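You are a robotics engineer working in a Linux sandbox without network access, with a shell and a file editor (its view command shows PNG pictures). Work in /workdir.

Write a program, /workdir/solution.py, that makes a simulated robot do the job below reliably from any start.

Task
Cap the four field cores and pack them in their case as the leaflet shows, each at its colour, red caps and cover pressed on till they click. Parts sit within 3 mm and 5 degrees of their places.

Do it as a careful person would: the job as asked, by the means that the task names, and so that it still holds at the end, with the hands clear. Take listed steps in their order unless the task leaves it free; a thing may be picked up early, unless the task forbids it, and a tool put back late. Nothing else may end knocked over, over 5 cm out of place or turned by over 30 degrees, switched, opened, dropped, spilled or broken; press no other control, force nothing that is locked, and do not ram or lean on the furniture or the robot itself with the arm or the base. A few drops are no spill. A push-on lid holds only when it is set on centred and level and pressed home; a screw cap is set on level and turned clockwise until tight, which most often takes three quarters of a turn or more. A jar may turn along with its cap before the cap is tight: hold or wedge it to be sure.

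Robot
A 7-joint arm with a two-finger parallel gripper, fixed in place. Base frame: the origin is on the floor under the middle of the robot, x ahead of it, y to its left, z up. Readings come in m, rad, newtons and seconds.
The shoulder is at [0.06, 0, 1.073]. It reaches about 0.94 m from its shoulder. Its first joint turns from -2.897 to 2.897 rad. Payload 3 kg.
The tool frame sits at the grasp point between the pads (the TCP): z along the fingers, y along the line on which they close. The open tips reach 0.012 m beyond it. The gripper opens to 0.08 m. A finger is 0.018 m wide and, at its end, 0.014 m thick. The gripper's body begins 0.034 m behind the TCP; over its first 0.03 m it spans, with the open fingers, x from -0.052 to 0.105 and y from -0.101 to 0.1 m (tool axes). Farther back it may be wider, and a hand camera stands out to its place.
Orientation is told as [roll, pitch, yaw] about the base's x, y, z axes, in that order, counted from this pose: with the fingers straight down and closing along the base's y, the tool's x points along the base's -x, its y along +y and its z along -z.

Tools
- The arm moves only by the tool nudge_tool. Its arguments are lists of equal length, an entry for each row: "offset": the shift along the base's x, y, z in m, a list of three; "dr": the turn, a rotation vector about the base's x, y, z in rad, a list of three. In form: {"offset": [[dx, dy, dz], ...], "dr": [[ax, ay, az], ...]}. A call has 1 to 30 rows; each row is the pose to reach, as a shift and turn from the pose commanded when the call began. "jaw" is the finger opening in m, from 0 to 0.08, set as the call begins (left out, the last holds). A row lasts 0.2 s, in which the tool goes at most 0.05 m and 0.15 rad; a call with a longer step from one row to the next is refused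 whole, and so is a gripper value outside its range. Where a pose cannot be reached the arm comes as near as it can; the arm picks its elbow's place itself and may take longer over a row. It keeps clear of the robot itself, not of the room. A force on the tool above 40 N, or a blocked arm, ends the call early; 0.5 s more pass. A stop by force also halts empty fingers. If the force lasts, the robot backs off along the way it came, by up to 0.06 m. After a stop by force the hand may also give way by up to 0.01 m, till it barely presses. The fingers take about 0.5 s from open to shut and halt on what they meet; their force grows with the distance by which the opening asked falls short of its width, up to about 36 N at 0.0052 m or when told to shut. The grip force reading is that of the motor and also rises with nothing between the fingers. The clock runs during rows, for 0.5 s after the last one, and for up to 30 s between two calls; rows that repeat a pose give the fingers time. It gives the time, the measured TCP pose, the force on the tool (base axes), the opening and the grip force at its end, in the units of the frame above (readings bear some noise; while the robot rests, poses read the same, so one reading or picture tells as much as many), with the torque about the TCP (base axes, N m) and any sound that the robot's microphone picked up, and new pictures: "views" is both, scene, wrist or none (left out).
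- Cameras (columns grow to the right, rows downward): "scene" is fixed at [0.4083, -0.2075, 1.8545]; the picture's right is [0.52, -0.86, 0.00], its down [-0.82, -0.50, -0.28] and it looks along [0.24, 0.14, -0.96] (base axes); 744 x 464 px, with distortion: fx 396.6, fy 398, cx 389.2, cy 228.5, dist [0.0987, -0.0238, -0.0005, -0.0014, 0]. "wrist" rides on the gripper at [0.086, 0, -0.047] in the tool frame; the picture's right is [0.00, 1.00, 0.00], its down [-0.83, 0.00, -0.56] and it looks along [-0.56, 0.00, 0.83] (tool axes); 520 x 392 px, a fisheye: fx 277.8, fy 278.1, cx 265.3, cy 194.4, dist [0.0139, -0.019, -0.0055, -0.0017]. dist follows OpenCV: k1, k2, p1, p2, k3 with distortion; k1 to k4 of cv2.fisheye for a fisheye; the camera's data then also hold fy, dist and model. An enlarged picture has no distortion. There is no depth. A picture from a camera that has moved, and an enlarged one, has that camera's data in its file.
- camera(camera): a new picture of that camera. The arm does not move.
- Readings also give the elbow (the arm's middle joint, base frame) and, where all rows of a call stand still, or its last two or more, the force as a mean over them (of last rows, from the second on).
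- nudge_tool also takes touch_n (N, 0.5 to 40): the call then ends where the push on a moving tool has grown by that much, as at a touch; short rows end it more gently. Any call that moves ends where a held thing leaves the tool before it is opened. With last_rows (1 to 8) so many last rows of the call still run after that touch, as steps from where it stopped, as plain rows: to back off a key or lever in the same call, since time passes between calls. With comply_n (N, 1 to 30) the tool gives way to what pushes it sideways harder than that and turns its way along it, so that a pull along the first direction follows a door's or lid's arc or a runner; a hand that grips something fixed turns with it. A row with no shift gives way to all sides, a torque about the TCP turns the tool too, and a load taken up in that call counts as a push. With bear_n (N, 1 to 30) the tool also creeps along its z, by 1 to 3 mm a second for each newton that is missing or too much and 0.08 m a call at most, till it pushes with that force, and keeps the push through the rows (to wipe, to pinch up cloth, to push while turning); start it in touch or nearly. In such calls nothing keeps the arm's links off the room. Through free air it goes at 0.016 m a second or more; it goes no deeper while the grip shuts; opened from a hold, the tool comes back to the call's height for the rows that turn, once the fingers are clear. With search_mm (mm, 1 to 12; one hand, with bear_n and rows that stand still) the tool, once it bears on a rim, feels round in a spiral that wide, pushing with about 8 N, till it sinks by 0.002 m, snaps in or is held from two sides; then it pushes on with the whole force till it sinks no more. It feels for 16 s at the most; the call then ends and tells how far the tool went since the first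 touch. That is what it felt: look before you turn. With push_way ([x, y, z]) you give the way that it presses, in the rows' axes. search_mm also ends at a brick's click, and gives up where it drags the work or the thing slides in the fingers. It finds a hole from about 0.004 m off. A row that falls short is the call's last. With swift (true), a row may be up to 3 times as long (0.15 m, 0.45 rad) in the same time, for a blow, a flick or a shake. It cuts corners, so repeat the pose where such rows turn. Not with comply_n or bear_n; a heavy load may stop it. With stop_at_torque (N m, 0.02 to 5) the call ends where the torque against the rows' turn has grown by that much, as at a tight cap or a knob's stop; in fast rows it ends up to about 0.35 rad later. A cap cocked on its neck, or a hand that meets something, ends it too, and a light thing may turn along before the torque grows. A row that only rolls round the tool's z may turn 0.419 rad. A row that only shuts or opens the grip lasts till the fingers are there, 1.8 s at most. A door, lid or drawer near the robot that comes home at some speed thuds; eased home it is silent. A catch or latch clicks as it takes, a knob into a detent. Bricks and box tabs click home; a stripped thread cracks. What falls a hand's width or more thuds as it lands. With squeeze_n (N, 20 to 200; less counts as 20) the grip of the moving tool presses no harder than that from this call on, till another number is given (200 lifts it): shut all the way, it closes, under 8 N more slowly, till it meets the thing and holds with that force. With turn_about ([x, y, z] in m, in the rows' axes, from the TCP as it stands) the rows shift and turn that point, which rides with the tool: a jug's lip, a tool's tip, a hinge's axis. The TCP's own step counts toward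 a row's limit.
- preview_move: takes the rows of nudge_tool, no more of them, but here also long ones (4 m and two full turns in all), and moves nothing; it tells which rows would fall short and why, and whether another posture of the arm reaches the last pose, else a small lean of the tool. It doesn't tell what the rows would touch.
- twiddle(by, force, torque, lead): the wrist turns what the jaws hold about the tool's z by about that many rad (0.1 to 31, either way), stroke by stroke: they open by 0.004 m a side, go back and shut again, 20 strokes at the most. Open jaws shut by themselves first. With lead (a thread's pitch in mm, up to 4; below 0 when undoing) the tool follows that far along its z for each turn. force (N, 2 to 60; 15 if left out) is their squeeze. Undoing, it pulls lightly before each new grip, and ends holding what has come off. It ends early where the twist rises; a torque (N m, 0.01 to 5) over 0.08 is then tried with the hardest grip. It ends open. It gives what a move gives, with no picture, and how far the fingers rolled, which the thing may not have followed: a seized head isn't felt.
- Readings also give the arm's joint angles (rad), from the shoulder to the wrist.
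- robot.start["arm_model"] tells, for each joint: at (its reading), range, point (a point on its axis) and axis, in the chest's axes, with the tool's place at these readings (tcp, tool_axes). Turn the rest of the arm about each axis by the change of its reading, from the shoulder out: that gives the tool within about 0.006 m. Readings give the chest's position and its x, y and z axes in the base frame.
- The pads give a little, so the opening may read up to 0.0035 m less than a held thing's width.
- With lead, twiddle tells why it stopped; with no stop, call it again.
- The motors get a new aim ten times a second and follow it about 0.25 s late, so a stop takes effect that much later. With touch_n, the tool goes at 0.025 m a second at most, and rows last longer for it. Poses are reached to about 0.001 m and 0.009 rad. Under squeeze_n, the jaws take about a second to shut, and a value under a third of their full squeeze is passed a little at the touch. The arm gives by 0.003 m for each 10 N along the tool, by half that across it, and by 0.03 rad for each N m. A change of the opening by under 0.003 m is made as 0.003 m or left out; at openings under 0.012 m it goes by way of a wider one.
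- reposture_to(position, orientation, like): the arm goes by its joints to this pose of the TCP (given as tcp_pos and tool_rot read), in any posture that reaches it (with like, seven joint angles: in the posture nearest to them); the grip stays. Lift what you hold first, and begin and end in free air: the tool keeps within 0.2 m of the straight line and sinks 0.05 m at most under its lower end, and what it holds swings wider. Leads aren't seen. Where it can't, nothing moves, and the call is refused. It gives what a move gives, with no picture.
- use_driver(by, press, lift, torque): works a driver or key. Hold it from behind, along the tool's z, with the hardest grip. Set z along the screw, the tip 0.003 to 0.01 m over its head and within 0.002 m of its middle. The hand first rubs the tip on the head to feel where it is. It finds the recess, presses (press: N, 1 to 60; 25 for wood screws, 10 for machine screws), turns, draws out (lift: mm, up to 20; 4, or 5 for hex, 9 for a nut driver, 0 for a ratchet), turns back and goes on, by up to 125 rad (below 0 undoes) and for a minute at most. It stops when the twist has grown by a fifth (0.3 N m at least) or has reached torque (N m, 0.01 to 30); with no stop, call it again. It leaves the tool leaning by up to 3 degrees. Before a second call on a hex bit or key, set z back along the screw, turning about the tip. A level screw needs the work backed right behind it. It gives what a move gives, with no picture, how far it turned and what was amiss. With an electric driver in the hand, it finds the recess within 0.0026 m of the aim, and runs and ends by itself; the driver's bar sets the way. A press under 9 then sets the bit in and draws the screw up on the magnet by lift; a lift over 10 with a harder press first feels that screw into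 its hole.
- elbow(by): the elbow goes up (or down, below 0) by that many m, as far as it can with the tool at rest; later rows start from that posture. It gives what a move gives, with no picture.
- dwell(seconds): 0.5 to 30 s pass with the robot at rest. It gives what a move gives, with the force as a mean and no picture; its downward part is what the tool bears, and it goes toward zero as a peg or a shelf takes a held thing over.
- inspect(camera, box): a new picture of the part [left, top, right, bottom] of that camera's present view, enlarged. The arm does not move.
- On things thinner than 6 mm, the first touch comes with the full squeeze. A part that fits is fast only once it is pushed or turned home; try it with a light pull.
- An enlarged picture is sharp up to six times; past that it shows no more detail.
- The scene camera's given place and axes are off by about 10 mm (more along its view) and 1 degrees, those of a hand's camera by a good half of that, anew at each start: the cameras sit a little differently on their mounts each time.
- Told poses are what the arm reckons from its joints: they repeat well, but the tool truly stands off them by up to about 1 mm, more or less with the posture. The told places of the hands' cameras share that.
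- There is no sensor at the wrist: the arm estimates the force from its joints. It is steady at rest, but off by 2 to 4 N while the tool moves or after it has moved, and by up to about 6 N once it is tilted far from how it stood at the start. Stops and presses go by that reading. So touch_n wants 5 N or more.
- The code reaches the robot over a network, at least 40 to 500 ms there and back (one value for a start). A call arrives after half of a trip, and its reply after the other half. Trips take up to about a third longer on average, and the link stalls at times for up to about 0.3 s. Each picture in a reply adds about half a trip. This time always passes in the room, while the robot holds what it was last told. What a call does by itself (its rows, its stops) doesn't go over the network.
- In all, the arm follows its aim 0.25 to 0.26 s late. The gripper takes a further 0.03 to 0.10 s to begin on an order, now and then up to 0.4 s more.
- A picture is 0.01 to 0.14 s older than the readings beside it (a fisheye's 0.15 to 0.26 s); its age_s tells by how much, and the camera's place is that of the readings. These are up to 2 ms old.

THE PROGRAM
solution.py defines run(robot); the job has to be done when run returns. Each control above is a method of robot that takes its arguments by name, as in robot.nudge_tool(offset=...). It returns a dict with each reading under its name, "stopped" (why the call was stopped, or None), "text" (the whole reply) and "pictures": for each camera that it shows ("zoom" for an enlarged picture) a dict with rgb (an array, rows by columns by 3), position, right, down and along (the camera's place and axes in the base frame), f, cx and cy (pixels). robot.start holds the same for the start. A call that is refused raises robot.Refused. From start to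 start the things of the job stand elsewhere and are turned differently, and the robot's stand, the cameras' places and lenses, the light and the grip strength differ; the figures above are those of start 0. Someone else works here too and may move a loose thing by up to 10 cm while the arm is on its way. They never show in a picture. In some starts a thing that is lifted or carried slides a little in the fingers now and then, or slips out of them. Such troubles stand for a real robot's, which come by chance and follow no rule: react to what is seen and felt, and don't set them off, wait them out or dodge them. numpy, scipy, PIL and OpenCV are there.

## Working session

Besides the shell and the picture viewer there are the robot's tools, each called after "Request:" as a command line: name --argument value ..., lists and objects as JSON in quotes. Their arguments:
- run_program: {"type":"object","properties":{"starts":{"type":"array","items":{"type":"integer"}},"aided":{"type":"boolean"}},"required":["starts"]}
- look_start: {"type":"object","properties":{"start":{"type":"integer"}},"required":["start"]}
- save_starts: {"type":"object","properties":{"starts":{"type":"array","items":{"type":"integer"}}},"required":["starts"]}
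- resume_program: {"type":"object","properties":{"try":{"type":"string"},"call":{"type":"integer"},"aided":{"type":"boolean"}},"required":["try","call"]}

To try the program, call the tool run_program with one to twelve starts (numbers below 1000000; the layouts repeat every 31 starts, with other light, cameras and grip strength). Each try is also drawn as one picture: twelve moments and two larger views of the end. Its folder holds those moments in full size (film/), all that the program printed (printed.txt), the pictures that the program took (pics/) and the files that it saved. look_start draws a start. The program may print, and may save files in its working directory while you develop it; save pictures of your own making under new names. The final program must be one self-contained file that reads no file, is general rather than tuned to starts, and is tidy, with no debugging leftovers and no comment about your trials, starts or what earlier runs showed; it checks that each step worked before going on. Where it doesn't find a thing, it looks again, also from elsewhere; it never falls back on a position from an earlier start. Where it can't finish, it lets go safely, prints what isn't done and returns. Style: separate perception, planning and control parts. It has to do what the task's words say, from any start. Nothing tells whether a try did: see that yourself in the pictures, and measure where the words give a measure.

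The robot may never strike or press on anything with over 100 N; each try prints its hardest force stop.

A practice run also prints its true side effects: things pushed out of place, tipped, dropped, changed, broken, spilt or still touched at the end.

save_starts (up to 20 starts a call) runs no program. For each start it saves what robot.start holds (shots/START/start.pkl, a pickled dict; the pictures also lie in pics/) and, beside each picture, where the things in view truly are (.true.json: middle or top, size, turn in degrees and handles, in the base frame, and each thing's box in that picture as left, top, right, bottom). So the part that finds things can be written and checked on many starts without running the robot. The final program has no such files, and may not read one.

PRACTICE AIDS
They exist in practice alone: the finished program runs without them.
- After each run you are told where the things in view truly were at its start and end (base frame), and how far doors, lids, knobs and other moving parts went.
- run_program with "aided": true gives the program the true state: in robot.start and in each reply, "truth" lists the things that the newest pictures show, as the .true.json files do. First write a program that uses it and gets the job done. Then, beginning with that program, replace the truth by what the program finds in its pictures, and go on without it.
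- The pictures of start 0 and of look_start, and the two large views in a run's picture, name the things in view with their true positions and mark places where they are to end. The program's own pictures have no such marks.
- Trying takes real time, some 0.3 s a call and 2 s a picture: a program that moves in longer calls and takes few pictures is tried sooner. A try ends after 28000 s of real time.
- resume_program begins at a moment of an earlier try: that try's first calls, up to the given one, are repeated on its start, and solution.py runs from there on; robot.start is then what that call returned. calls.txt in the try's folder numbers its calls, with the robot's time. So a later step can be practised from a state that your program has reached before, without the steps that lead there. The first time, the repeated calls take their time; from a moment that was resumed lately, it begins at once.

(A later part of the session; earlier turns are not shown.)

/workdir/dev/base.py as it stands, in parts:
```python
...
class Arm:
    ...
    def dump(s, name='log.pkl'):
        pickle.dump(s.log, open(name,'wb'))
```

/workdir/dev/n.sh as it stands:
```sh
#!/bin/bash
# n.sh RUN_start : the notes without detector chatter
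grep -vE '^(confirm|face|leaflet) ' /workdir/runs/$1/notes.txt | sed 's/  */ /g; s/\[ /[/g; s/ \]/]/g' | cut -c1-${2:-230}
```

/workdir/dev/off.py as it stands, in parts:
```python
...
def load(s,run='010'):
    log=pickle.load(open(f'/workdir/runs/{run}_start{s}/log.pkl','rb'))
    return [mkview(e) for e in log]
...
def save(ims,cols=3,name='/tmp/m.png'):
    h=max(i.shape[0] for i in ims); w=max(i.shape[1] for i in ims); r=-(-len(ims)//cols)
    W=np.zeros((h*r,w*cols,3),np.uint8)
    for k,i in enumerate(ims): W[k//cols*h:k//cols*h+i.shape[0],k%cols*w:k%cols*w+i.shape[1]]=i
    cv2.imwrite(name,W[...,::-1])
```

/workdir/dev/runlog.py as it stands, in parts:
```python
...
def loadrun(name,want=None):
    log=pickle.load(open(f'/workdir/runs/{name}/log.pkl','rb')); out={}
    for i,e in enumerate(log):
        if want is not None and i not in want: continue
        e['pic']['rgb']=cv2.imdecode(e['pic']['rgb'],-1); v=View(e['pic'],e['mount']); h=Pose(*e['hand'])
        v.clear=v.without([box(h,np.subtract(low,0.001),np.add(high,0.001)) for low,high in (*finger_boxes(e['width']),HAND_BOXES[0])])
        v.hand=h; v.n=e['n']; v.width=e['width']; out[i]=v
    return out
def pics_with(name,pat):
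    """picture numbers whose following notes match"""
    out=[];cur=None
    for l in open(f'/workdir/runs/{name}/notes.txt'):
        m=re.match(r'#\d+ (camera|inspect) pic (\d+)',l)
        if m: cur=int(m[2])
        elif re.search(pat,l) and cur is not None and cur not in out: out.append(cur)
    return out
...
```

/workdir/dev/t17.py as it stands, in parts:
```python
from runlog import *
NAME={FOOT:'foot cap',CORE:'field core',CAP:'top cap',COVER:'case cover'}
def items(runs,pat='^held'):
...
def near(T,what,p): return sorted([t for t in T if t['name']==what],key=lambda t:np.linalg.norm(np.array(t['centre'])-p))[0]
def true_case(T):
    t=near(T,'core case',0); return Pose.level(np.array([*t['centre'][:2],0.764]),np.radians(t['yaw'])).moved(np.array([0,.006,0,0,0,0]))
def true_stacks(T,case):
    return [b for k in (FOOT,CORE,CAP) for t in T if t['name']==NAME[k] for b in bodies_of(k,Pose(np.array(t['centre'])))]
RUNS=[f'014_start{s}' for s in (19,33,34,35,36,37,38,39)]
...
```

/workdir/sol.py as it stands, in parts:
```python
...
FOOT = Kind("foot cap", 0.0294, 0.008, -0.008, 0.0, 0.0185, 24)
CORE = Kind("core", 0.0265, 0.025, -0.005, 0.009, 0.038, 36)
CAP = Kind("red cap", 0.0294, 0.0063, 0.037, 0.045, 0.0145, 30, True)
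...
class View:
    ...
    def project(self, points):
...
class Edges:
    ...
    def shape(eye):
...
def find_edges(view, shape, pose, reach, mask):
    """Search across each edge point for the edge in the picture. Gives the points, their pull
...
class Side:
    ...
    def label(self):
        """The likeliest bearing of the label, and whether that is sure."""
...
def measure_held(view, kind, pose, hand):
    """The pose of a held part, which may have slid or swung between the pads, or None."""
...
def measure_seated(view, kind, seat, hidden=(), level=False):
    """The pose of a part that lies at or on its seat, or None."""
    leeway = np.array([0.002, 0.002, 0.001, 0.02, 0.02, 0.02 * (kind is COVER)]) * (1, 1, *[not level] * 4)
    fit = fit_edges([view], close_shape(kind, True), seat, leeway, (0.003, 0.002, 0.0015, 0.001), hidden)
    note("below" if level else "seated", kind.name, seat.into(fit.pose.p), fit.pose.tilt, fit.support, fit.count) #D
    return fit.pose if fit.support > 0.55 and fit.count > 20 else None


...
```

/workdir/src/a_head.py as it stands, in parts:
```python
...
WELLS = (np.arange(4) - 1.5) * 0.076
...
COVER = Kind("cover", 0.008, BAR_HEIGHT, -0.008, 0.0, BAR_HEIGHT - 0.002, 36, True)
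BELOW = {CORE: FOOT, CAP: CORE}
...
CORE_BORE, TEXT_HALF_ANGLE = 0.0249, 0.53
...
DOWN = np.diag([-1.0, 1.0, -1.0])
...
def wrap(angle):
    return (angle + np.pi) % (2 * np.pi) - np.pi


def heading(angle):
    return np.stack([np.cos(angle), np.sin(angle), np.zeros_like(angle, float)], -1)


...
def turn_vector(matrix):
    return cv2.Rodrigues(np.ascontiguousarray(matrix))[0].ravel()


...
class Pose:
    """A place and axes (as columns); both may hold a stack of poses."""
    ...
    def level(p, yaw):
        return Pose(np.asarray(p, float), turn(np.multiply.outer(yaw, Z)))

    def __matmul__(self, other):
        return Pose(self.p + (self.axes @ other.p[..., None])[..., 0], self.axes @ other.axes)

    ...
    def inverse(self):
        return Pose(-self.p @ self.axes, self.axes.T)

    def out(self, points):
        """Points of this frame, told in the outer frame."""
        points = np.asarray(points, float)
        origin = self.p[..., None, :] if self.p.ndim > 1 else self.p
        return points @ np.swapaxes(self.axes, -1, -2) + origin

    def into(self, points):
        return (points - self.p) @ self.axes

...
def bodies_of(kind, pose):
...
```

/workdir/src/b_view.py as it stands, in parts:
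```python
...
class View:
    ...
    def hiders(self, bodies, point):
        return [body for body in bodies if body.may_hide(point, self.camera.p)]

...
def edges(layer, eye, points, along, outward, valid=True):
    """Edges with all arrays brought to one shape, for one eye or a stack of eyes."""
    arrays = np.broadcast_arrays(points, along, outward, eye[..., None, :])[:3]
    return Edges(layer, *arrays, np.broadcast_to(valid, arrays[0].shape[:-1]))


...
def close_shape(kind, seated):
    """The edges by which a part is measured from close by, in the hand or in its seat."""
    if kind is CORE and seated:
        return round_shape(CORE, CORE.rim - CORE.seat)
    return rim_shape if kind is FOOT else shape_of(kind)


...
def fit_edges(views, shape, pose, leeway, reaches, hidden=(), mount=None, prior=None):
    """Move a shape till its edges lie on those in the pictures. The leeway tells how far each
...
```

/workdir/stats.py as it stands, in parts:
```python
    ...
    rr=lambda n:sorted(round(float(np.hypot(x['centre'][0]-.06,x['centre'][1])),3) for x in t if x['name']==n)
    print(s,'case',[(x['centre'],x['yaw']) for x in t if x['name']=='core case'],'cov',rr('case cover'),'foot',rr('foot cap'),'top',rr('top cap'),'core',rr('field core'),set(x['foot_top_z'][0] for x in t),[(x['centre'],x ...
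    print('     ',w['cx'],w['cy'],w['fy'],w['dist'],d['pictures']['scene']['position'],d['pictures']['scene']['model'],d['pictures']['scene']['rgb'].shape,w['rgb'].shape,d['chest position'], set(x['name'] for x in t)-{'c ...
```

```bash
cd /workdir; for s in 19 33 34 35 36 37 39; do echo == $s; dev/n.sh 014_start$s 150 | grep -E "^(held red|below core|touch|search|press|SETBACK|seated red|took)" | awk '/held red/{f=1} f' | grep -v "^took" | sed 's/^press \[[^]]*\]/press/' | cut -c1-100 | head -44 | awk '{printf "%s | ", $0} /seated/{print ""}'; echo; done | cut -c1-900
```

```text
== 19
held red cap [-0.0004 0.0004 -0.0003] 0.0178 1. 64 | below core [0.0013 0.0004 0.] 0. 0.8333 114 | touch [-0.0002 -0.0003 -0.0008 -0.0012 -0.0007 0.0004] [0.4 -0.1 0.6] | press [-4.71 0.99 20.52] 1 | seated red cap [0.0005 -0.0017 -0.001] 0.0077 0.7326 86 | 
held red cap [0.0005 0.0004 -0.0001] 0.0164 1. 65 | below core [0.0008 -0.0001 -0.] 0. 0.7292 96 | touch [0.0002 0.0003 -0.0009 -0.0026 0.0014 0.0001] [0. 0.2 3.] | press [-3.56 0.23 20.09] 1 | seated red cap [-0.0003 -0.002 -0.0016] 0.023 0.9419 86 | 
held red cap [0.0006 0.0003 -0.0002] 0.0208 1. 65 | below core [0.002 0.0001 -0.] 0. 0.9375 96 | touch [0.0001 0.0003 -0.0009 -0.0003 0.0059 -0.0014] [-0.3 0.5 0.6] | press [-3.63 0.26 19.61] 1 | seated red cap [-0.0001 -0.0021 -0.0019] 0.0042 0.9651 86 | 
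held red cap [-0.0002 0.0005 -0.0001] 0.0188 0.9844 64 | below core [0. -0.0002 0.] 0. 0.8737 95 | touch [-0.0001 0.0002 -0.0008 -0.0002 -0.0004 0.0004] [1.2 0.4 2.5] | press [-3.69 -0.14 20.34] 1 | seated red cap [-0.0002 -0.0003 -0.0019] 0.0123 0.9535 86 | 
SETBACK the case is not where it was | SETBACK the case is not to be seen | SETBACK the case is not to be seen | SETBACK the case is not to be seen | SETBACK the case is not to be seen | SETBACK the case is not to be seen | SETBACK the case is not to be seen | SETBACK the case is not to be seen | 
== 33
held red cap [0.0007 -0.0003 -0.0004] 0.0278 0.9375 64 | below core [0.0021 0.0006 -0.] 0. 0.8 110 | touch [0.0007 0.0001 0.0018 0.0063 -0.0047 -0.0033] [-1. -0.4 8.3] | press [-4.22 -2.5 20.61] 0 | press [-6.71 -1.5 23.49] 1 | seated red cap [0.0001 -0.0012 -0.001] 0.0066 0.8372 86 | 
held red cap [0.0007 -0.0002 -0.0003] 0.0151 1. 65 | below core [0.0019 0.0005 -0.] 0. 0.798 99 | touch [0.0003 0.0006 0.0016 0.0013 0. -0.0013] [-1.3 -0.5 8.6] | press [-3.89 -2.53 20.82] 0 | press [-6.59 -1.94 24.82] 1 | seated red cap [0.0013 -0.0016 -0.0012] 0.019 0.9535 86 | 
held red cap [-0.0001 0.0001 -0.0002] 0.0123 0.9844 64 | below core [0.0009 0.0005 0.] 0. 0.7143 98 | touch [-0.0002 0.0003 -0.001 -0.0043 -0.0036 0.0023] [-0.5 -0.5 3.] | press [-3.29 -2.7 20.03] 0 | press [-6.44 -3.75 27.08] 1 | seated red cap [0.001 -0.0011 -0.0016] 0.0019 0.9186 86 | 
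held red cap [0.0005 -0.0003 -0.0005] 0.022 1. 64 | below core [0.0023 -0. -0.] 0. 0.8144 97 | touch [0.0006 0.0001 0.0048 0.0051 -0.0008 0.0033] [-0.5 -0.6 1.7] | press [-3.26 -1.32 17.69] 1 | seated red cap [0.0012 -0.0009 -0.0018] 0.0207 0.9186 86 | 
SETBACK the case is not where it was | SETBACK the case is not to be seen | SETBACK the case is not to be seen | SETBACK the case is not to be seen | SETBACK the case is not to be seen | SETBACK the case is not to be seen | SETBACK the case is not to be seen | SETBACK the case is not to be seen | 
== 34
held red cap [-0. 0.0004 -0.0009] 0.0266 0.9524 63 | below core [0.0016 0.0002 0.] 0. 0.9167 108 | touch [0.0002 0.0003 -0.0013 0.0051 0.0002 0.0027] [-2.2 -1.6 3.4] | press [-5.26 -2.73 19.52] 1 | seated red cap [0.0016 -0.0008 -0.0012] 0.0017 0.8023 86 | 
held red cap [-0.0006 0.0005 -0.0008] 0.0253 0.9841 63 | below core [0.0016 0.0002 0.] 0. 0.8105 95 | touch [-0.0002 -0.0003 -0.0012 0.0051 -0.0004 0.0014] [-0.7 -1.1 4.4] | press [-4.25 -3.47 20.64] 1 | seated red cap [0.002 -0.0015 -0.0011] 0.0216 0.907 86 | 
held red cap [0.0005 0.0003 -0.0005] 0.0276 1. 63 | below core [0.0018 0.0001 -0.] 0. 0.6224 98 | touch [0. 0.0001 0.0017 0.0061 0.0004 -0.0006] [0.5 0. 7.3] | press [-2.75 -1.44 18.75] 1 | seated red cap [0.0019 -0.001 -0.0012] 0.007 0.8605 86 | 
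held red cap [0.0021 0.0006 -0.0013] 0.0142 0.9844 64 | below core [0.0011 0.0002 -0.] 0. 0.6827 104 | touch [0.0004 0.0001 0.0015 0.0005 -0.0007 0.0015] [0.3 1.1 7.3] | press [-1.79 -1.58 18.68] 1 | seated red cap [-0.0009 0.0001 -0.0015] 0.0198 0.9419 86 | 
SETBACK the case is not where it was | SETBACK the case is not to be seen | SETBACK the case is not to be seen | SETBACK the case is not to be seen | SETBACK the case is not to be seen | SETBACK the case is not to be seen | SETBACK the case is not to be seen | SETBACK the case is not to be seen | 
== 35
held red cap [0.0001 0.0004 -0.0002] 0.0244 0.9219 64 | below core [0.0028 0.0015 -0.] 0. 0.8167 120 | touch [-0.0001 0.0001 -0.0005 -0.0008 -0.001 0.0021] [-1.4 1.1 1.2] | press [-6.5 -2.08 19.82] 1 | seated red cap [0.0019 -0.0001 -0.0015] 0.0085 0.7907 86 | 
held red cap [0.0004 0.0003 -0.0003] 0.0283 0.9545 66 | below core [0.0028 0. -0.] 0. 0.8191 94 | touch [0.0012 0.0005 0.0025 0.0057 -0.0007 0.0002] [-0.2 -1.4 6.] | press [-3.55 -4.56 20.72] 0 | press [-3.56 -3.48 25.62] 0 | held red cap [-0.0002 -0.0003 0.0087] 0.2509 0.9333 60 | below core [0.0019 0. -0.] 0. 0.7558 86 | held red cap [0.0003 0.0002 -0.0005] 0.0161 0.9833 60 | below core [0.0015 -0.0002 -0.] 0. 0.83 100 | touch [0.0004 0.0001 0.0044 0.0018 0.006 -0.005] [-1.7 -0.9 9.9] | press [-4.32 -3.1 20.77] 0 | press [-4.84 -1.87 24.93] 1 | seated red cap [0.0019 -0.0005 -0.0005] 0.0075 0.6744 86 | 
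held red cap [-0.0002 0.0004 0.] 0.021 0.8788 66 | below core [0.0018 0.0004 -0.] 0. 0.7742 93 | touch [0. 0.0003 0.0007 0.0011 -0.007 0.0007] [0.8 1.3 4.8] | press [-3.65 -1.31 19.86] 1 | seated red cap [0.0016 -0.0002 -0.002] 0.0126 0.9651 86 | 
held red cap [0.0002 0.0002 -0.0004] 0.018 0.8615 65 | below core [0.0028 -0.0006 -0.] 0. 0.7789 95 | touch [0.0002 0. 0.0022 0.0059 0.0027 -0.0037] [0.8 1. 6.9] | press [-2.62 -2.93 21.77] 0 | press [-2.89 -2.51 25.43] 1 | seated red cap [0.0003 0.001 -0.002] 0.0182 0.9651 86 | 
SETBACK the case is not where it was | SETBACK the case is not to be seen | SETBACK the case is not to be seen | SETBACK the case is not to be seen | SETBACK the case is not to be seen | SETBACK the case is not to be seen | SETBACK the case is not to be seen | SETBACK the case is not to be seen | 
== 36
held red cap [0.001 -0.0008 -0.0001] 0.0112 0.8615 65 | below core [0.0017 0.0007 -0.] 0. 0.6552 116 | touch [-0.0003 0.0002 -0.0007 0.0033 -0.0005 0.0013] [-2.1 -1.1 1.7] | press [-6.36 -2.63 20.1] 1 | seated red cap [0.0005 -0.0012 -0.0012] 0.0111 0.7442 86 | 
held red cap [0.0007 -0.0005 -0.0005] 0.0182 0.9538 65 | below core [0.0018 0.0003 0.] 0. 0.898 98 | touch [-0.0001 0.0002 -0.0008 -0.0029 0.0046 -0.0011] [-0.4 -0.5 1.4] | press [-4.89 -4.48 20.17] 1 | seated red cap [0.0022 -0.0005 -0.0016] 0.0314 0.8488 86 | 
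held red cap [-0.0002 -0.0004 -0.0003] 0.0119 0.8769 65 | below core [0.0003 0.001 0.] 0. 0.8889 99 | touch [-0.0004 0.0005 -0.0005 0.0019 -0.0006 0.0018] [-1.5 0.1 1.3] | press [-4.62 -3.99 19.72] 1 | seated red cap [0.0013 -0.0006 -0.0019] 0.0039 0.9186 86 | 
held red cap [-0.0001 -0.0006 -0.0004] 0.0108 0.7846 65 | below core [0.0017 -0.0003 0.] 0. 0.9167 96 | touch [0.0004 0.0004 -0.0009 0.0005 0.0047 -0.0014] [-1.9 -0.4 0.9] | press [-3.12 -4.05 20.01] 1 | seated red cap [0.0011 -0.0008 -0.0024] 0.0235 0.9651 86 | 
SETBACK a cover is not where it was | SETBACK the case is not where it was | SETBACK the case is not to be seen | SETBACK the case is not to be seen | SETBACK the case is not to be seen | SETBACK the case is not to be seen | SETBACK the case is not to be seen | SETBACK the case is not to be seen | 
== 37
held red cap [0.0019 0.0009 -0.0003] 0.0202 0.9231 65 | below core [0.0018 0.0009 -0.] 0. 0.6807 119 | held red cap [-0.0004 0.0003 -0.0001] 0.0035 0.9385 65 | below core [0.0021 0.001 -0.] 0. 0.7632 114 | touch [0.0006 0.0005 0.0069 0.0057 0.0021 0.0023] [1.2 -0.7 1.] | search [-0.0031 0.0015 -0.0017 -0.0081 -0.0111 0.0253] [0.2 -0.61 7.68] | press [-3.96 -3.13 20.47] 1 | seated red cap [0.0001 0.0009 -0.0012] 0.007 0.7907 86 | 
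held red cap [0.0004 0.0014 -0.0003] 0.0227 0.8923 65 | below core [0.0028 0.0003 -0.] 0. 0.7263 95 | touch [0.0009 -0.0001 0.0021 0.0049 -0.001 0.0032] [1.4 0.1 6.1] | press [-2.12 -5.05 22.42] 0 | press [-4.43 -5.11 26.48] 0 | held red cap [0.0004 -0. 0.002] 0.2562 0.9077 65 | below core [0.0022 0.0008 -0.] 0. 0.6709 79 | held red cap [-0.0001 -0. -0.0001] 0.0139 1. 65 | below core [0.0022 0.0007 -0.] 0. 0.7604 96 | touch [-0.0005 0.0007 0.0008 -0.0046 0.0008 -0.0051] [1. -0.3 5.6] | press [-3.83 -3.71 20.11] 1 | seated red cap [0.0019 -0.0008 -0.0015] 0.0047 0.7558 86 | 
held red cap [0.0005 0.0013 -0.0007] 0.0204 0.9077 65 | below core [0.0012 0.0006 -0.] 0. 0.5773 97 | touch [0.0003 0.0007 0.0047 -0.0043 0.0017 -0.0007] [0.9 -1.5 -0.3] | press [-1.34 -6. 19.9] 0 | press [-3.13 -6.62 27.5] 0 | held red cap [-0.0006 0.0003 -0.0007] 0.1922 0.8923 65 | below core [0.0013 -0.0001 -0.] 0. 0.8333 72 | held red cap [0.0008 -0.0002 -0.0006] 0.0251 0.9848 66 | below core [0.0012 0.0001 -0.] 0. 0.8039 102 | touch [-0.0001 0.0007 0.0055 0.0049 0.0024 0.] [2.4 -1.3 0.1] | search [0.0008 0.0015 -0.0028 -0.0008 -0.0006 -0.0089] [-0.03 -0.65 7.21] | press [-7.25 -6.64 21.95] 1 | seated red cap [0.0018 -0.0007 -0.0016] 0.0045 0.8953 86 | 
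held red cap [-0.0007 0.0012 -0.0007] 0.0207 0.8906 64 | below core [0.0023 -0.0001 -0.] 0. 0.7766 94 | touch [-0.0002 0.0005 0.0054 0.0085 0.0009 0.0005] [-0.6 -2.6 -0.4] | search [0.0002 -0.0014 -0.0019 0.0013 -0.0087 0.0045] [-0.64 -1.17 7.84] | press [-1.58 -0.42 21.73] 1 | seated red cap [0.0011 -0.0004 -0.0024] 0.0174 0.9302 86 | 
SETBACK the case is not where it was | SETBACK the case is not to be seen | SETBACK the case is not to be seen | SETBACK the case is not to be seen | SETBACK the case is not to be seen | 
== 39
held red cap [-0.0001 -0. -0.0005] 0.0212 0.9531 64 | below core [0.0019 0.0009 -0.] 0. 0.8596 114 | touch [0.0004 0.0001 0.0022 -0.0004 0.0063 0.0054] [0.1 -2. 9.2] | press [-2.47 -3.21 22.36] 0 | press [-4.42 -3.77 25.53] 0 | held red cap [0.0001 -0. 0.0051] 0.2618 0.9206 63 | below core [0.0011 0.0009 0.] 0. 0.8378 111 | held red cap [0.0002 0.0004 -0.0008] 0.0171 0.9683 63 | below core [0.0011 0.001 -0.] 0. 0.8788 99 | touch [0.0003 0. 0.0017 0.0039 -0.0001 -0.0001] [-0.3 -0.4 5.7] | press [-3.65 -3.07 22.44] 0 | press [-3.55 -2.28 23.49] 1 | seated red cap [0.0011 -0.0001 -0.0011] 0.003 0.686 86 | 
held red cap [0.0006 0. -0.0005] 0.0224 0.9846 65 | below core [0.0021 0.0003 -0.] 0. 0.8172 93 | touch [0.0009 -0.0002 0.0024 0.0033 0.0071 -0.0034] [-0.9 -1.4 9.2] | press [-2.56 -2.87 22.49] 0 | press [-3.8 -3.68 24.86] 0 | held red cap [0. 0. 0.006] 0.2663 0.9677 62 | below core [0.0013 -0. -0.] 0. 0.8111 90 | held red cap [0.0002 -0.0001 -0.0003] 0.005 0.9524 63 | below core [0.001 -0. -0.] 0. 0.9175 97 | touch [-0.0003 -0.0003 -0.0005 -0.0039 -0. -0.0004] [-0.2 -0.7 2.4] | press [-2.53 -3.85 20.49] 1 | seated red cap [0.0008 -0.0007 -0.0007] 0.0122 0.7326 86 | 
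held red cap [0.0005 0.0002 -0.0008] 0.0183 0.9692 65 | below core [0.0023 -0.0007 -0.] 0. 0.828 93 | touch [0.0005 0.0011 0.0022 0.0104 0.0013 -0.0035] [-0.1 0.8 6.6] | press [-3.64 -1.97 22.25] 0 | press [-4.53 -1.8 25.08] 1 | seated red cap [0.0014 -0.0018 -0.0018] 0.0207 0.9302 86 | 
held red cap [-0.0001 -0.0002 -0.0003] 0.011 0.9062 64 | below core [0.002 -0.0009 -0.] 0. 0.8495 93 | touch [0.0003 0.0003 -0.0002 -0.0019 -0.001 -0.0021] [-0.7 0. 5.1] | press [-3.59 -2.94 20.41] 1 | seated red cap [0.0002 -0.0016 -0.0019] 0.0139 0.9651 86 | 
SETBACK the case is not where it was | SETBACK the case is not to be seen | SETBACK the case is not to be seen | SETBACK the case is not to be seen | SETBACK the case is not to be seen | SETBACK the case is not to be seen | SETBACK the case is not to be seen | SETBACK the case is not to be seen | 
```

```bash
cd /workdir/dev; cat > t18.py <<'E'
from t17 import *
def cases():
    last=None
    for name,i,v,kind,took,T in items(RUNS):
        if kind is COVER or took is last: continue
        last=took
        h=near(T,NAME[kind],v.hand.p); hp=np.array(h['centre']); case=true_case(T)
        f=fit_edges([v],case_shape,case,(0.004,0.004,0.001,0,0,0.02),(0.005,0.003,0.002,0.001),true_stacks(T,case))
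        w=np.argmin(abs(WELLS-case.into(hp)[0]))
        yield name,i,v,kind,took,T,h,hp,case,f,w
if __name__=='__main__':
  R={}
  for name,i,v,kind,took,T,h,hp,case,f,w in cases():
        wellp=f.pose.out([WELLS[w],0,0])
        H=v.hand.axes@DOWN; H=Pose.level(np.zeros(3),Pose(0,H).yaw).axes
        prior=v.hand@Pose(took,DOWN)
        fit=measure_held(v,kind,prior,v.hand)
        fl=fit_edges([v],close_shape(kind,False),prior,(0.01,0.001,0.01,0,0,0),(0.003,0.002,0.0015,0.001)).pose
        fz=fit_edges([v],close_shape(kind,False),prior,(0.01,0.001,0,0,0,0),(0.003,0.002,0.0015,0.001)).pose
        S={'well':wellp}
        if kind in BELOW:
            b=np.array(near(T,NAME[BELOW[kind]],wellp)['centre']); place=Pose(np.array([*wellp[:2],f.pose.p[2]+BELOW[kind].seat+BELOW[kind].half]))
            others=[x for x in true_stacks(T,case) if np.linalg.norm((x.pose.p-place.p)[:2])>0.03]
            m=measure_seated(v,BELOW[kind],place,v.hiders(others,place.p)+bodies_of(kind,fit),level=True)
            if m: S['below']=m.p
        else: b=case.out([WELLS[w],0,0])
        for a,x in dict(prior=prior,fit=fit,flat=fl,fz=fz).items():
            bottom=x.out([0,0,-kind.half])
            for s,p in S.items(): R.setdefault((kind.name,a,s),[]).append((((p-bottom)-(b-hp))@H)[:2]*1000)
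        R.setdefault((kind.name,'tilt',''),[]).append(np.r_[turn_vector(prior.axes.T@fit.axes)[:2]*1000,h['tilt']])
        R.setdefault((kind.name,'fit-prior',''),[]).append((fit.p-prior.p)@H*1000)
        R.setdefault((kind.name,'flat-prior',''),[]).append((fl.p-prior.p)@H*1000)
  for k,x in R.items(): print(k,len(x),np.round(np.mean(x,0),2),np.round(np.std(x,0),2),np.round(np.abs(x).max(0),1))
E
python3 t18.py
```

```text
('foot cap', 'prior', 'well') 32 [-0.82  0.22] [0.75 0.6 ] [2.1 1.5]
('foot cap', 'fit', 'well') 32 [ 0.11 -0.01] [0.79 0.51] [2.  1.3]
('foot cap', 'flat', 'well') 32 [1.42 0.03] [1.25 0.46] [4.1 1.1]
('foot cap', 'fz', 'well') 32 [-2.12  0.29] [1.04 0.47] [5.  1.5]
('foot cap', 'tilt', '') 32 [  2.22 -11.03   0.  ] [5.37 3.64 0.  ] [12.4 17.6  0. ]
('foot cap', 'fit-prior', '') 32 [-1.02  0.21  1.33] [0.92 0.42 0.35] [2.8 1.2 2.3]
('foot cap', 'flat-prior', '') 32 [-2.24  0.19  2.05] [1.35 0.45 0.54] [4.6 1.2 3.2]
('core', 'prior', 'well') 32 [0.19 0.31] [0.88 0.7 ] [2.1 1.8]
('core', 'prior', 'below') 32 [0.35 0.27] [0.83 0.71] [1.8 1.6]
('core', 'fit', 'well') 32 [-1.   -0.07] [0.75 0.59] [2.6 1.3]
('core', 'fit', 'below') 32 [-0.84 -0.11] [0.6  0.54] [2.5 1.2]
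('core', 'flat', 'well') 32 [-0.91  0.03] [0.73 0.59] [2.7 1.2]
('core', 'flat', 'below') 32 [-0.74 -0.01] [0.6  0.56] [2.6 1.3]
('core', 'fz', 'well') 32 [-0.83  0.02] [0.85 0.63] [2.5 1.2]
('core', 'fz', 'below') 32 [-0.67 -0.02] [0.81 0.6 ] [2.1 1.5]
('core', 'tilt', '') 32 [  4.   -17.44   0.03] [5.95 9.73 0.17] [17.1 42.7  1. ]
('core', 'fit-prior', '') 32 [0.76 0.28 0.12] [0.71 0.57 0.49] [1.7 1.6 1.4]
('core', 'flat-prior', '') 32 [ 1.1   0.29 -0.06] [1.   0.61 0.56] [3.6 1.8 1.1]
('red cap', 'prior', 'well') 32 [0.68 0.64] [0.9 0.9] [2.8 2.6]
('red cap', 'prior', 'below') 32 [-1.15  0.42] [1.  0.7] [2.7 1.7]
('red cap', 'fit', 'well') 32 [0.18 0.34] [0.79 0.73] [2.6 2.1]
('red cap', 'fit', 'below') 32 [-1.65  0.13] [0.95 0.46] [3.  1.4]
('red cap', 'flat', 'well') 32 [1.39 0.47] [0.86 0.83] [3.3 2.5]
('red cap', 'flat', 'below') 32 [-0.44  0.26] [1.   0.52] [2.9 1.5]
('red cap', 'fz', 'well') 32 [0.76 0.41] [0.9  0.74] [3.3 2. ]
('red cap', 'fz', 'below') 32 [-1.07  0.19] [1.05 0.44] [3.5 1.4]
('red cap', 'tilt', '') 32 [  0.94 -19.17   0.03] [3.23 6.07 0.17] [ 8.4 29.6  1. ]
('red cap', 'fit-prior', '') 32 [ 0.37  0.29 -0.44] [0.64 0.48 0.31] [2.2 1.4 1.3]
('red cap', 'flat-prior', '') 32 [-0.71  0.17  0.4 ] [0.78 0.55 0.32] [2.  1.2 1. ]
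```

```bash
cd /workdir/dev; cat > t19.py <<'E'
from t18 import *
import pickle
D=[]
for name,i,v,kind,took,T,h,hp,case,f,w in cases():
    D.append((name,i,v,kind.name,took,T,h,hp,case,f,w))
    v.layers={}
pickle.dump(D,open('/tmp/hover.pkl','wb'))
E
python3 t19.py; cat > t20.py <<'E'
from t17 import *
K={k.name:k for k in NAME}
D=pickle.load(open('/tmp/hover.pkl','rb'))
def report(R):
    for k,x in R.items():
        x=np.array(x); g=x.reshape(8,4,-1)
        print(k,'mean',np.round(x.mean(0),2),'std',np.round(x.std(0),2),'within',np.round(np.sqrt(g.var(1,ddof=1).mean(0)),2),'x by start',np.round(g.mean(1)[:,0],1))
if __name__=='__main__':
  R={}
  for name,i,v,kind,took,T,h,hp,case,f,w in D:
    kind=K[kind]; wellp=f.pose.out([WELLS[w],0,0])
    H=Pose.level(np.zeros(3),Pose(0,v.hand.axes@DOWN).yaw).axes
    prior=v.hand@Pose(took,DOWN); fit=measure_held(v,kind,prior,v.hand)
    add=lambda k,x:R.setdefault((kind.name,k),[]).append(x@H*1000)
    add('prior',prior.p-hp); add('fit',fit.p-hp); add('tcp',v.hand.p-hp)
    add('case',f.pose.p-case.p)
  report(R)
  for s in range(8): print(D[12*s][0], D[12*s][2].told.inverse().__matmul__(D[12*s][2].camera).p)
E
python3 t20.py
```

```text
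('foot cap', 'prior') mean [ 1.43 -0.03 -0.53] std [0.93 0.43 0.74] within [0.68 0.32 0.45] x by start [0.9 1.3 2.4 1.2 2.5 0.3 1.  1.9]
('foot cap', 'fit') mean [0.41 0.18 0.8 ] std [1.12 0.72 0.7 ] within [0.62 0.45 0.44] x by start [-0.1  1.2  2.3 -0.8  1.3 -0.1 -0.4 -0.1]
('foot cap', 'tcp') mean [ 1.35 -0.03  9.97] std [0.93 0.43 0.75] within [0.68 0.31 0.48] x by start [0.7 1.1 2.5 1.1 2.4 0.3 1.1 1.7]
('foot cap', 'case') mean [0.61 0.23 0.43] std [0.63 0.75 0.7 ] within [0.26 0.12 0.27] x by start [-0.1  0.8  1.8  0.2  0.9 -0.1  0.5  0.8]
('core', 'prior') mean [0.65 0.06 0.18] std [0.69 0.42 0.78] within [0.59 0.39 0.31] x by start [ 0.9  1.1  1.1 -0.4  0.9  0.8  0.3  0.6]
('core', 'fit') mean [1.41 0.34 0.31] std [0.61 0.68 0.78] within [0.31 0.54 0.3 ] x by start [0.7 1.8 2.2 0.9 2.1 0.9 1.3 1.5]
('core', 'tcp') mean [ 0.66  0.06 13.18] std [0.65 0.43 0.83] within [0.58 0.4  0.3 ] x by start [ 0.7  1.2  1.1 -0.1  0.9  0.8  0.2  0.5]
('core', 'case') mean [0.75 0.32 0.39] std [0.6  0.67 0.7 ] within [0.22 0.34 0.21] x by start [0.2 0.8 1.9 0.4 1.3 0.  0.5 0.8]
('red cap', 'prior') mean [ 0.9   0.04 -0.08] std [0.78 0.35 0.74] within [0.69 0.32 0.42] x by start [0.3 1.3 1.9 0.5 1.2 0.4 0.6 1.1]
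('red cap', 'fit') mean [ 1.27  0.33 -0.52] std [0.65 0.64 0.78] within [0.35 0.31 0.36] x by start [0.3 1.6 2.3 0.8 1.7 1.  1.1 1.5]
('red cap', 'tcp') mean [0.86 0.03 8.08] std [0.78 0.35 0.84] within [0.62 0.32 0.6 ] x by start [0.3 1.  2.1 0.4 1.3 0.4 0.3 1.1]
('red cap', 'case') mean [0.86 0.42 0.44] std [0.63 0.64 0.62] within [0.33 0.26 0.18] x by start [0.1 1.2 1.7 0.5 1.6 0.3 0.7 0.7]
014_start19 [ 0.0006 -0.0043 -0.0014]
014_start33 [ 0.0058  0.0029 -0.0045]
014_start34 [-0.0082  0.005  -0.0181]
014_start35 [ 0.0016 -0.0118  0.0001]
014_start36 [ 0.0043 -0.0032  0.009 ]
014_start37 [-0.001  -0.0052  0.0057]
014_start38 [-0.0006 -0.0014 -0.0137]
014_start39 [-0.0031 -0.008  -0.0082]
```

```bash
cd /workdir/dev; cat > t21.py <<'E'
from t17 import *
ims=[]
for name,pat,n in (('014_start38','^loose core',0),('014_start19','^loose core',1),('014_start38','^held core',1),('014_start38','^seated core',1),('014_start33','^seated core',2),('014_start19','^held foot',1)):
    i=pics_with(name,pat)[n]; v=loadrun(name,[i])[i]
    ims.append(label(v.rgb,f'{name} {i} {pat}'))
save(ims,3)
E
python3 t21.py
```

```text
(no output)
```

View /tmp/m.png

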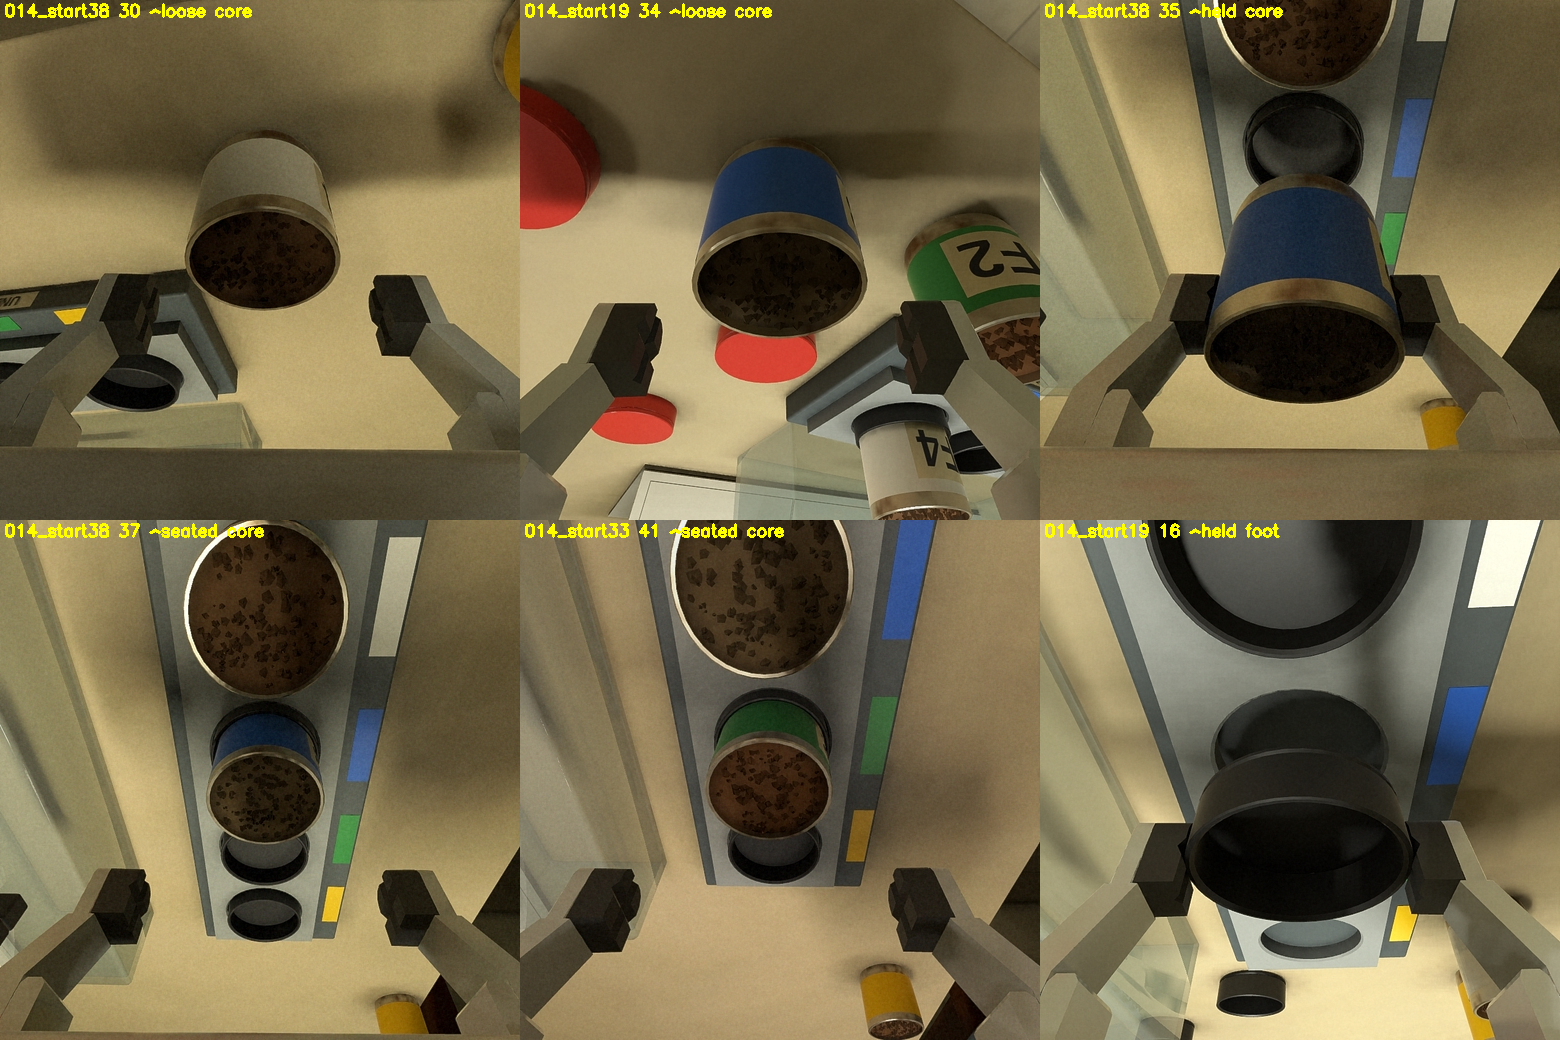

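```bash
cd /workdir/dev; cat > t22.py <<'E'
from t17 import *
def ring(r,z,layer='blue'):
    g=heading(np.linspace(0,2*np.pi,120,endpoint=False))
    return lambda eye:[edges(layer,eye,r*g+z*Z,np.cross(Z,g),g)]
R={}
for name,i,v,kind,took,T in items(RUNS,'^seated core'):
    case=true_case(T); st=true_stacks(T,case)
    f=fit_edges([v],case_shape,case,(0.004,0.004,0.001,0,0,0.02),(0.005,0.003,0.002,0.001),st)
    H=Pose.level(np.zeros(3),Pose(0,v.hand.axes@DOWN).yaw).axes
    w=np.argmin(abs(WELLS-case.into(v.hand.p)[0]))
    t=near(T,'field core',case.out([WELLS[w],0,0])); R.setdefault(('yaw',w),[]).append(np.array([np.degrees(wrap(np.radians(t['yaw'])-case.yaw))]))
    for dw in (0,1):
        if w+dw>3: continue
        place=Pose(f.pose.out([WELLS[w+dw],0,0.02])); b=np.array(near(T,'field core',place.p)['centre'])
        m=fit_edges([v],ring(CORE_BORE,0.025),place,(.003,.003,0,0,0,0),(0.003,0.002,0.0015,0.001))
        R.setdefault(('ring',dw),[]).append(np.r_[(((m.pose.p-f.pose.p)-(b-case.p))@H)[:2]*1000,m.support])
        R.setdefault(('ring-well',dw),[]).append(np.r_[((m.pose.p-place.p)@H)[:2]*1000])
        R.setdefault(('abs',name[-2:],dw),[]).append(np.r_[((m.pose.p-b)@H)[:2]*1000])
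        if dw==0: prev=case.into(m.pose.p-f.pose.p+case.p) if False else None
for k,x in R.items(): print(k,len(x),np.round(np.mean(x,0),2),np.round(np.std(x,0,ddof=1),2),np.round(np.array(x)[:,0],0) if k[0]=='yaw' else '')
E
python3 t22.py
```

```text
('yaw', np.int64(3)) 8 [-0.63] [1.3] [-0. -1. -2. -1. -2. -0.  2. -1.]
('ring', 0) 32 [-0.16  0.02  0.94] [0.48 0.45 0.07] 
('ring-well', 0) 32 [-0.85 -0.28] [0.64 0.57] 
('abs', '19', 0) 4 [-0.04  0.32] [0.48 0.27] 
('yaw', np.int64(2)) 8 [-0.38] [0.74] [-0. -0. -1.  1. -1. -1. -0. -1.]
('ring', 1) 24 [-0.    0.14  1.  ] [0.33 0.42 0.01] 
('ring-well', 1) 24 [-0.7  -0.35] [0.63 0.45] 
('abs', '19', 1) 3 [0.62 0.38] [0.21 0.45] 
('yaw', np.int64(1)) 8 [-0.13] [1.36] [ 2. -1.  1.  1. -1. -2. -1. -0.]
('yaw', np.int64(0)) 8 [0.75] [0.89] [ 1. -1.  1.  1.  1. -0.  2.  1.]
('abs', '33', 0) 4 [ 1.06 -0.08] [0.43 0.26] 
('abs', '33', 1) 3 [1.05 0.01] [0.28 0.31] 
('abs', '34', 0) 4 [1.68 0.71] [0.3  0.25] 
('abs', '34', 1) 3 [2.03 0.86] [0.18 0.31] 
('abs', '35', 0) 4 [-0.11  0.4 ] [0.45 0.45] 
('abs', '35', 1) 3 [0.36 0.87] [0.14 0.4 ] 
('abs', '36', 0) 4 [ 1.44 -0.47] [0.94 0.93] 
('abs', '36', 1) 3 [ 1.43 -0.45] [0.53 0.77] 
('abs', '37', 0) 4 [-0.04  0.99] [0.44 0.13] 
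('abs', '37', 1) 3 [0.13 0.98] [0.3  0.36] 
('abs', '38', 0) 4 [0.22 0.65] [0.47 0.57] 
('abs', '38', 1) 3 [0.14 1.02] [0.29 0.21] 
('abs', '39', 0) 4 [0.51 0.11] [0.36 0.3 ] 
('abs', '39', 1) 3 [0.75 0.26] [0.27 0.35] 
```

```bash
cd /workdir/dev; cat > t23.py <<'E'
from t20 import *
import sol
def resid(v,shape,pose,reach=0.0015):
    out=[]
    for e in shape(pose.into(v.camera.p)):
        for j in range(len(e.valid)):
            pass
        one=lambda eye,e=e:[e]
        pts=pose.out(e.points[e.valid]); f=find_edges(v,one,pose,reach,v.clear)
        r=np.full(len(e.valid),np.nan); idx=np.flatnonzero(e.valid)
        if f:
            for p,pull,off,ok in zip(*f):
                j=idx[np.argmin(np.linalg.norm(pts-p,axis=1))]
                if ok: r[j]=off/np.linalg.norm(pull)*1000
        out.append(r)
    return np.concatenate(out)
if __name__=='__main__':
  import warnings; warnings.simplefilter('ignore')
  ims=[]
  for K0 in (FOOT,CORE,CAP):
    A=[]
    for name,i,v,kind,took,T,h,hp,case,f,w in D:
        if K[kind] is not K0: continue
        p=hp+f.pose.p-case.p
        if K0 is FOOT: p=p+(h['foot_top_z'][0]+FOOT.half-hp[2])*Z
        pose=Pose.level(p,Pose(0,v.hand.axes@DOWN).yaw)
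        A.append(resid(v,close_shape(K0,False),pose)); last=(v,pose)
    A=np.array(A); m=np.nanmedian(A,0); s=np.nanmedian(abs(A-m),0)*1.5; v,pose=last
    P=np.concatenate([e.points for e in close_shape(K0,False)(pose.into(v.camera.p))])
    im=cv2.resize((255*(v.rgb/255.)**0.6).astype(np.uint8),None,fx=2.4,fy=2.4)
    for j in range(0,len(m),5 if K0 is not CAP else 3):
        if np.isfinite(A[:,j]).sum()>12:
            x=(v.project(pose.out(P[j]))*2.4).astype(int); cv2.circle(im,tuple(map(int,x)),2,(0,255,0),-1); cv2.putText(im,f'{m[j]:.1f}',(int(x[0]-14),int(x[1]-4)),0,0.42,(255,255,0),1)
    ims.append(im[380:1020,350:910])
  save(ims,3)
E
python3 t23.py
```

```text
(no output)
```

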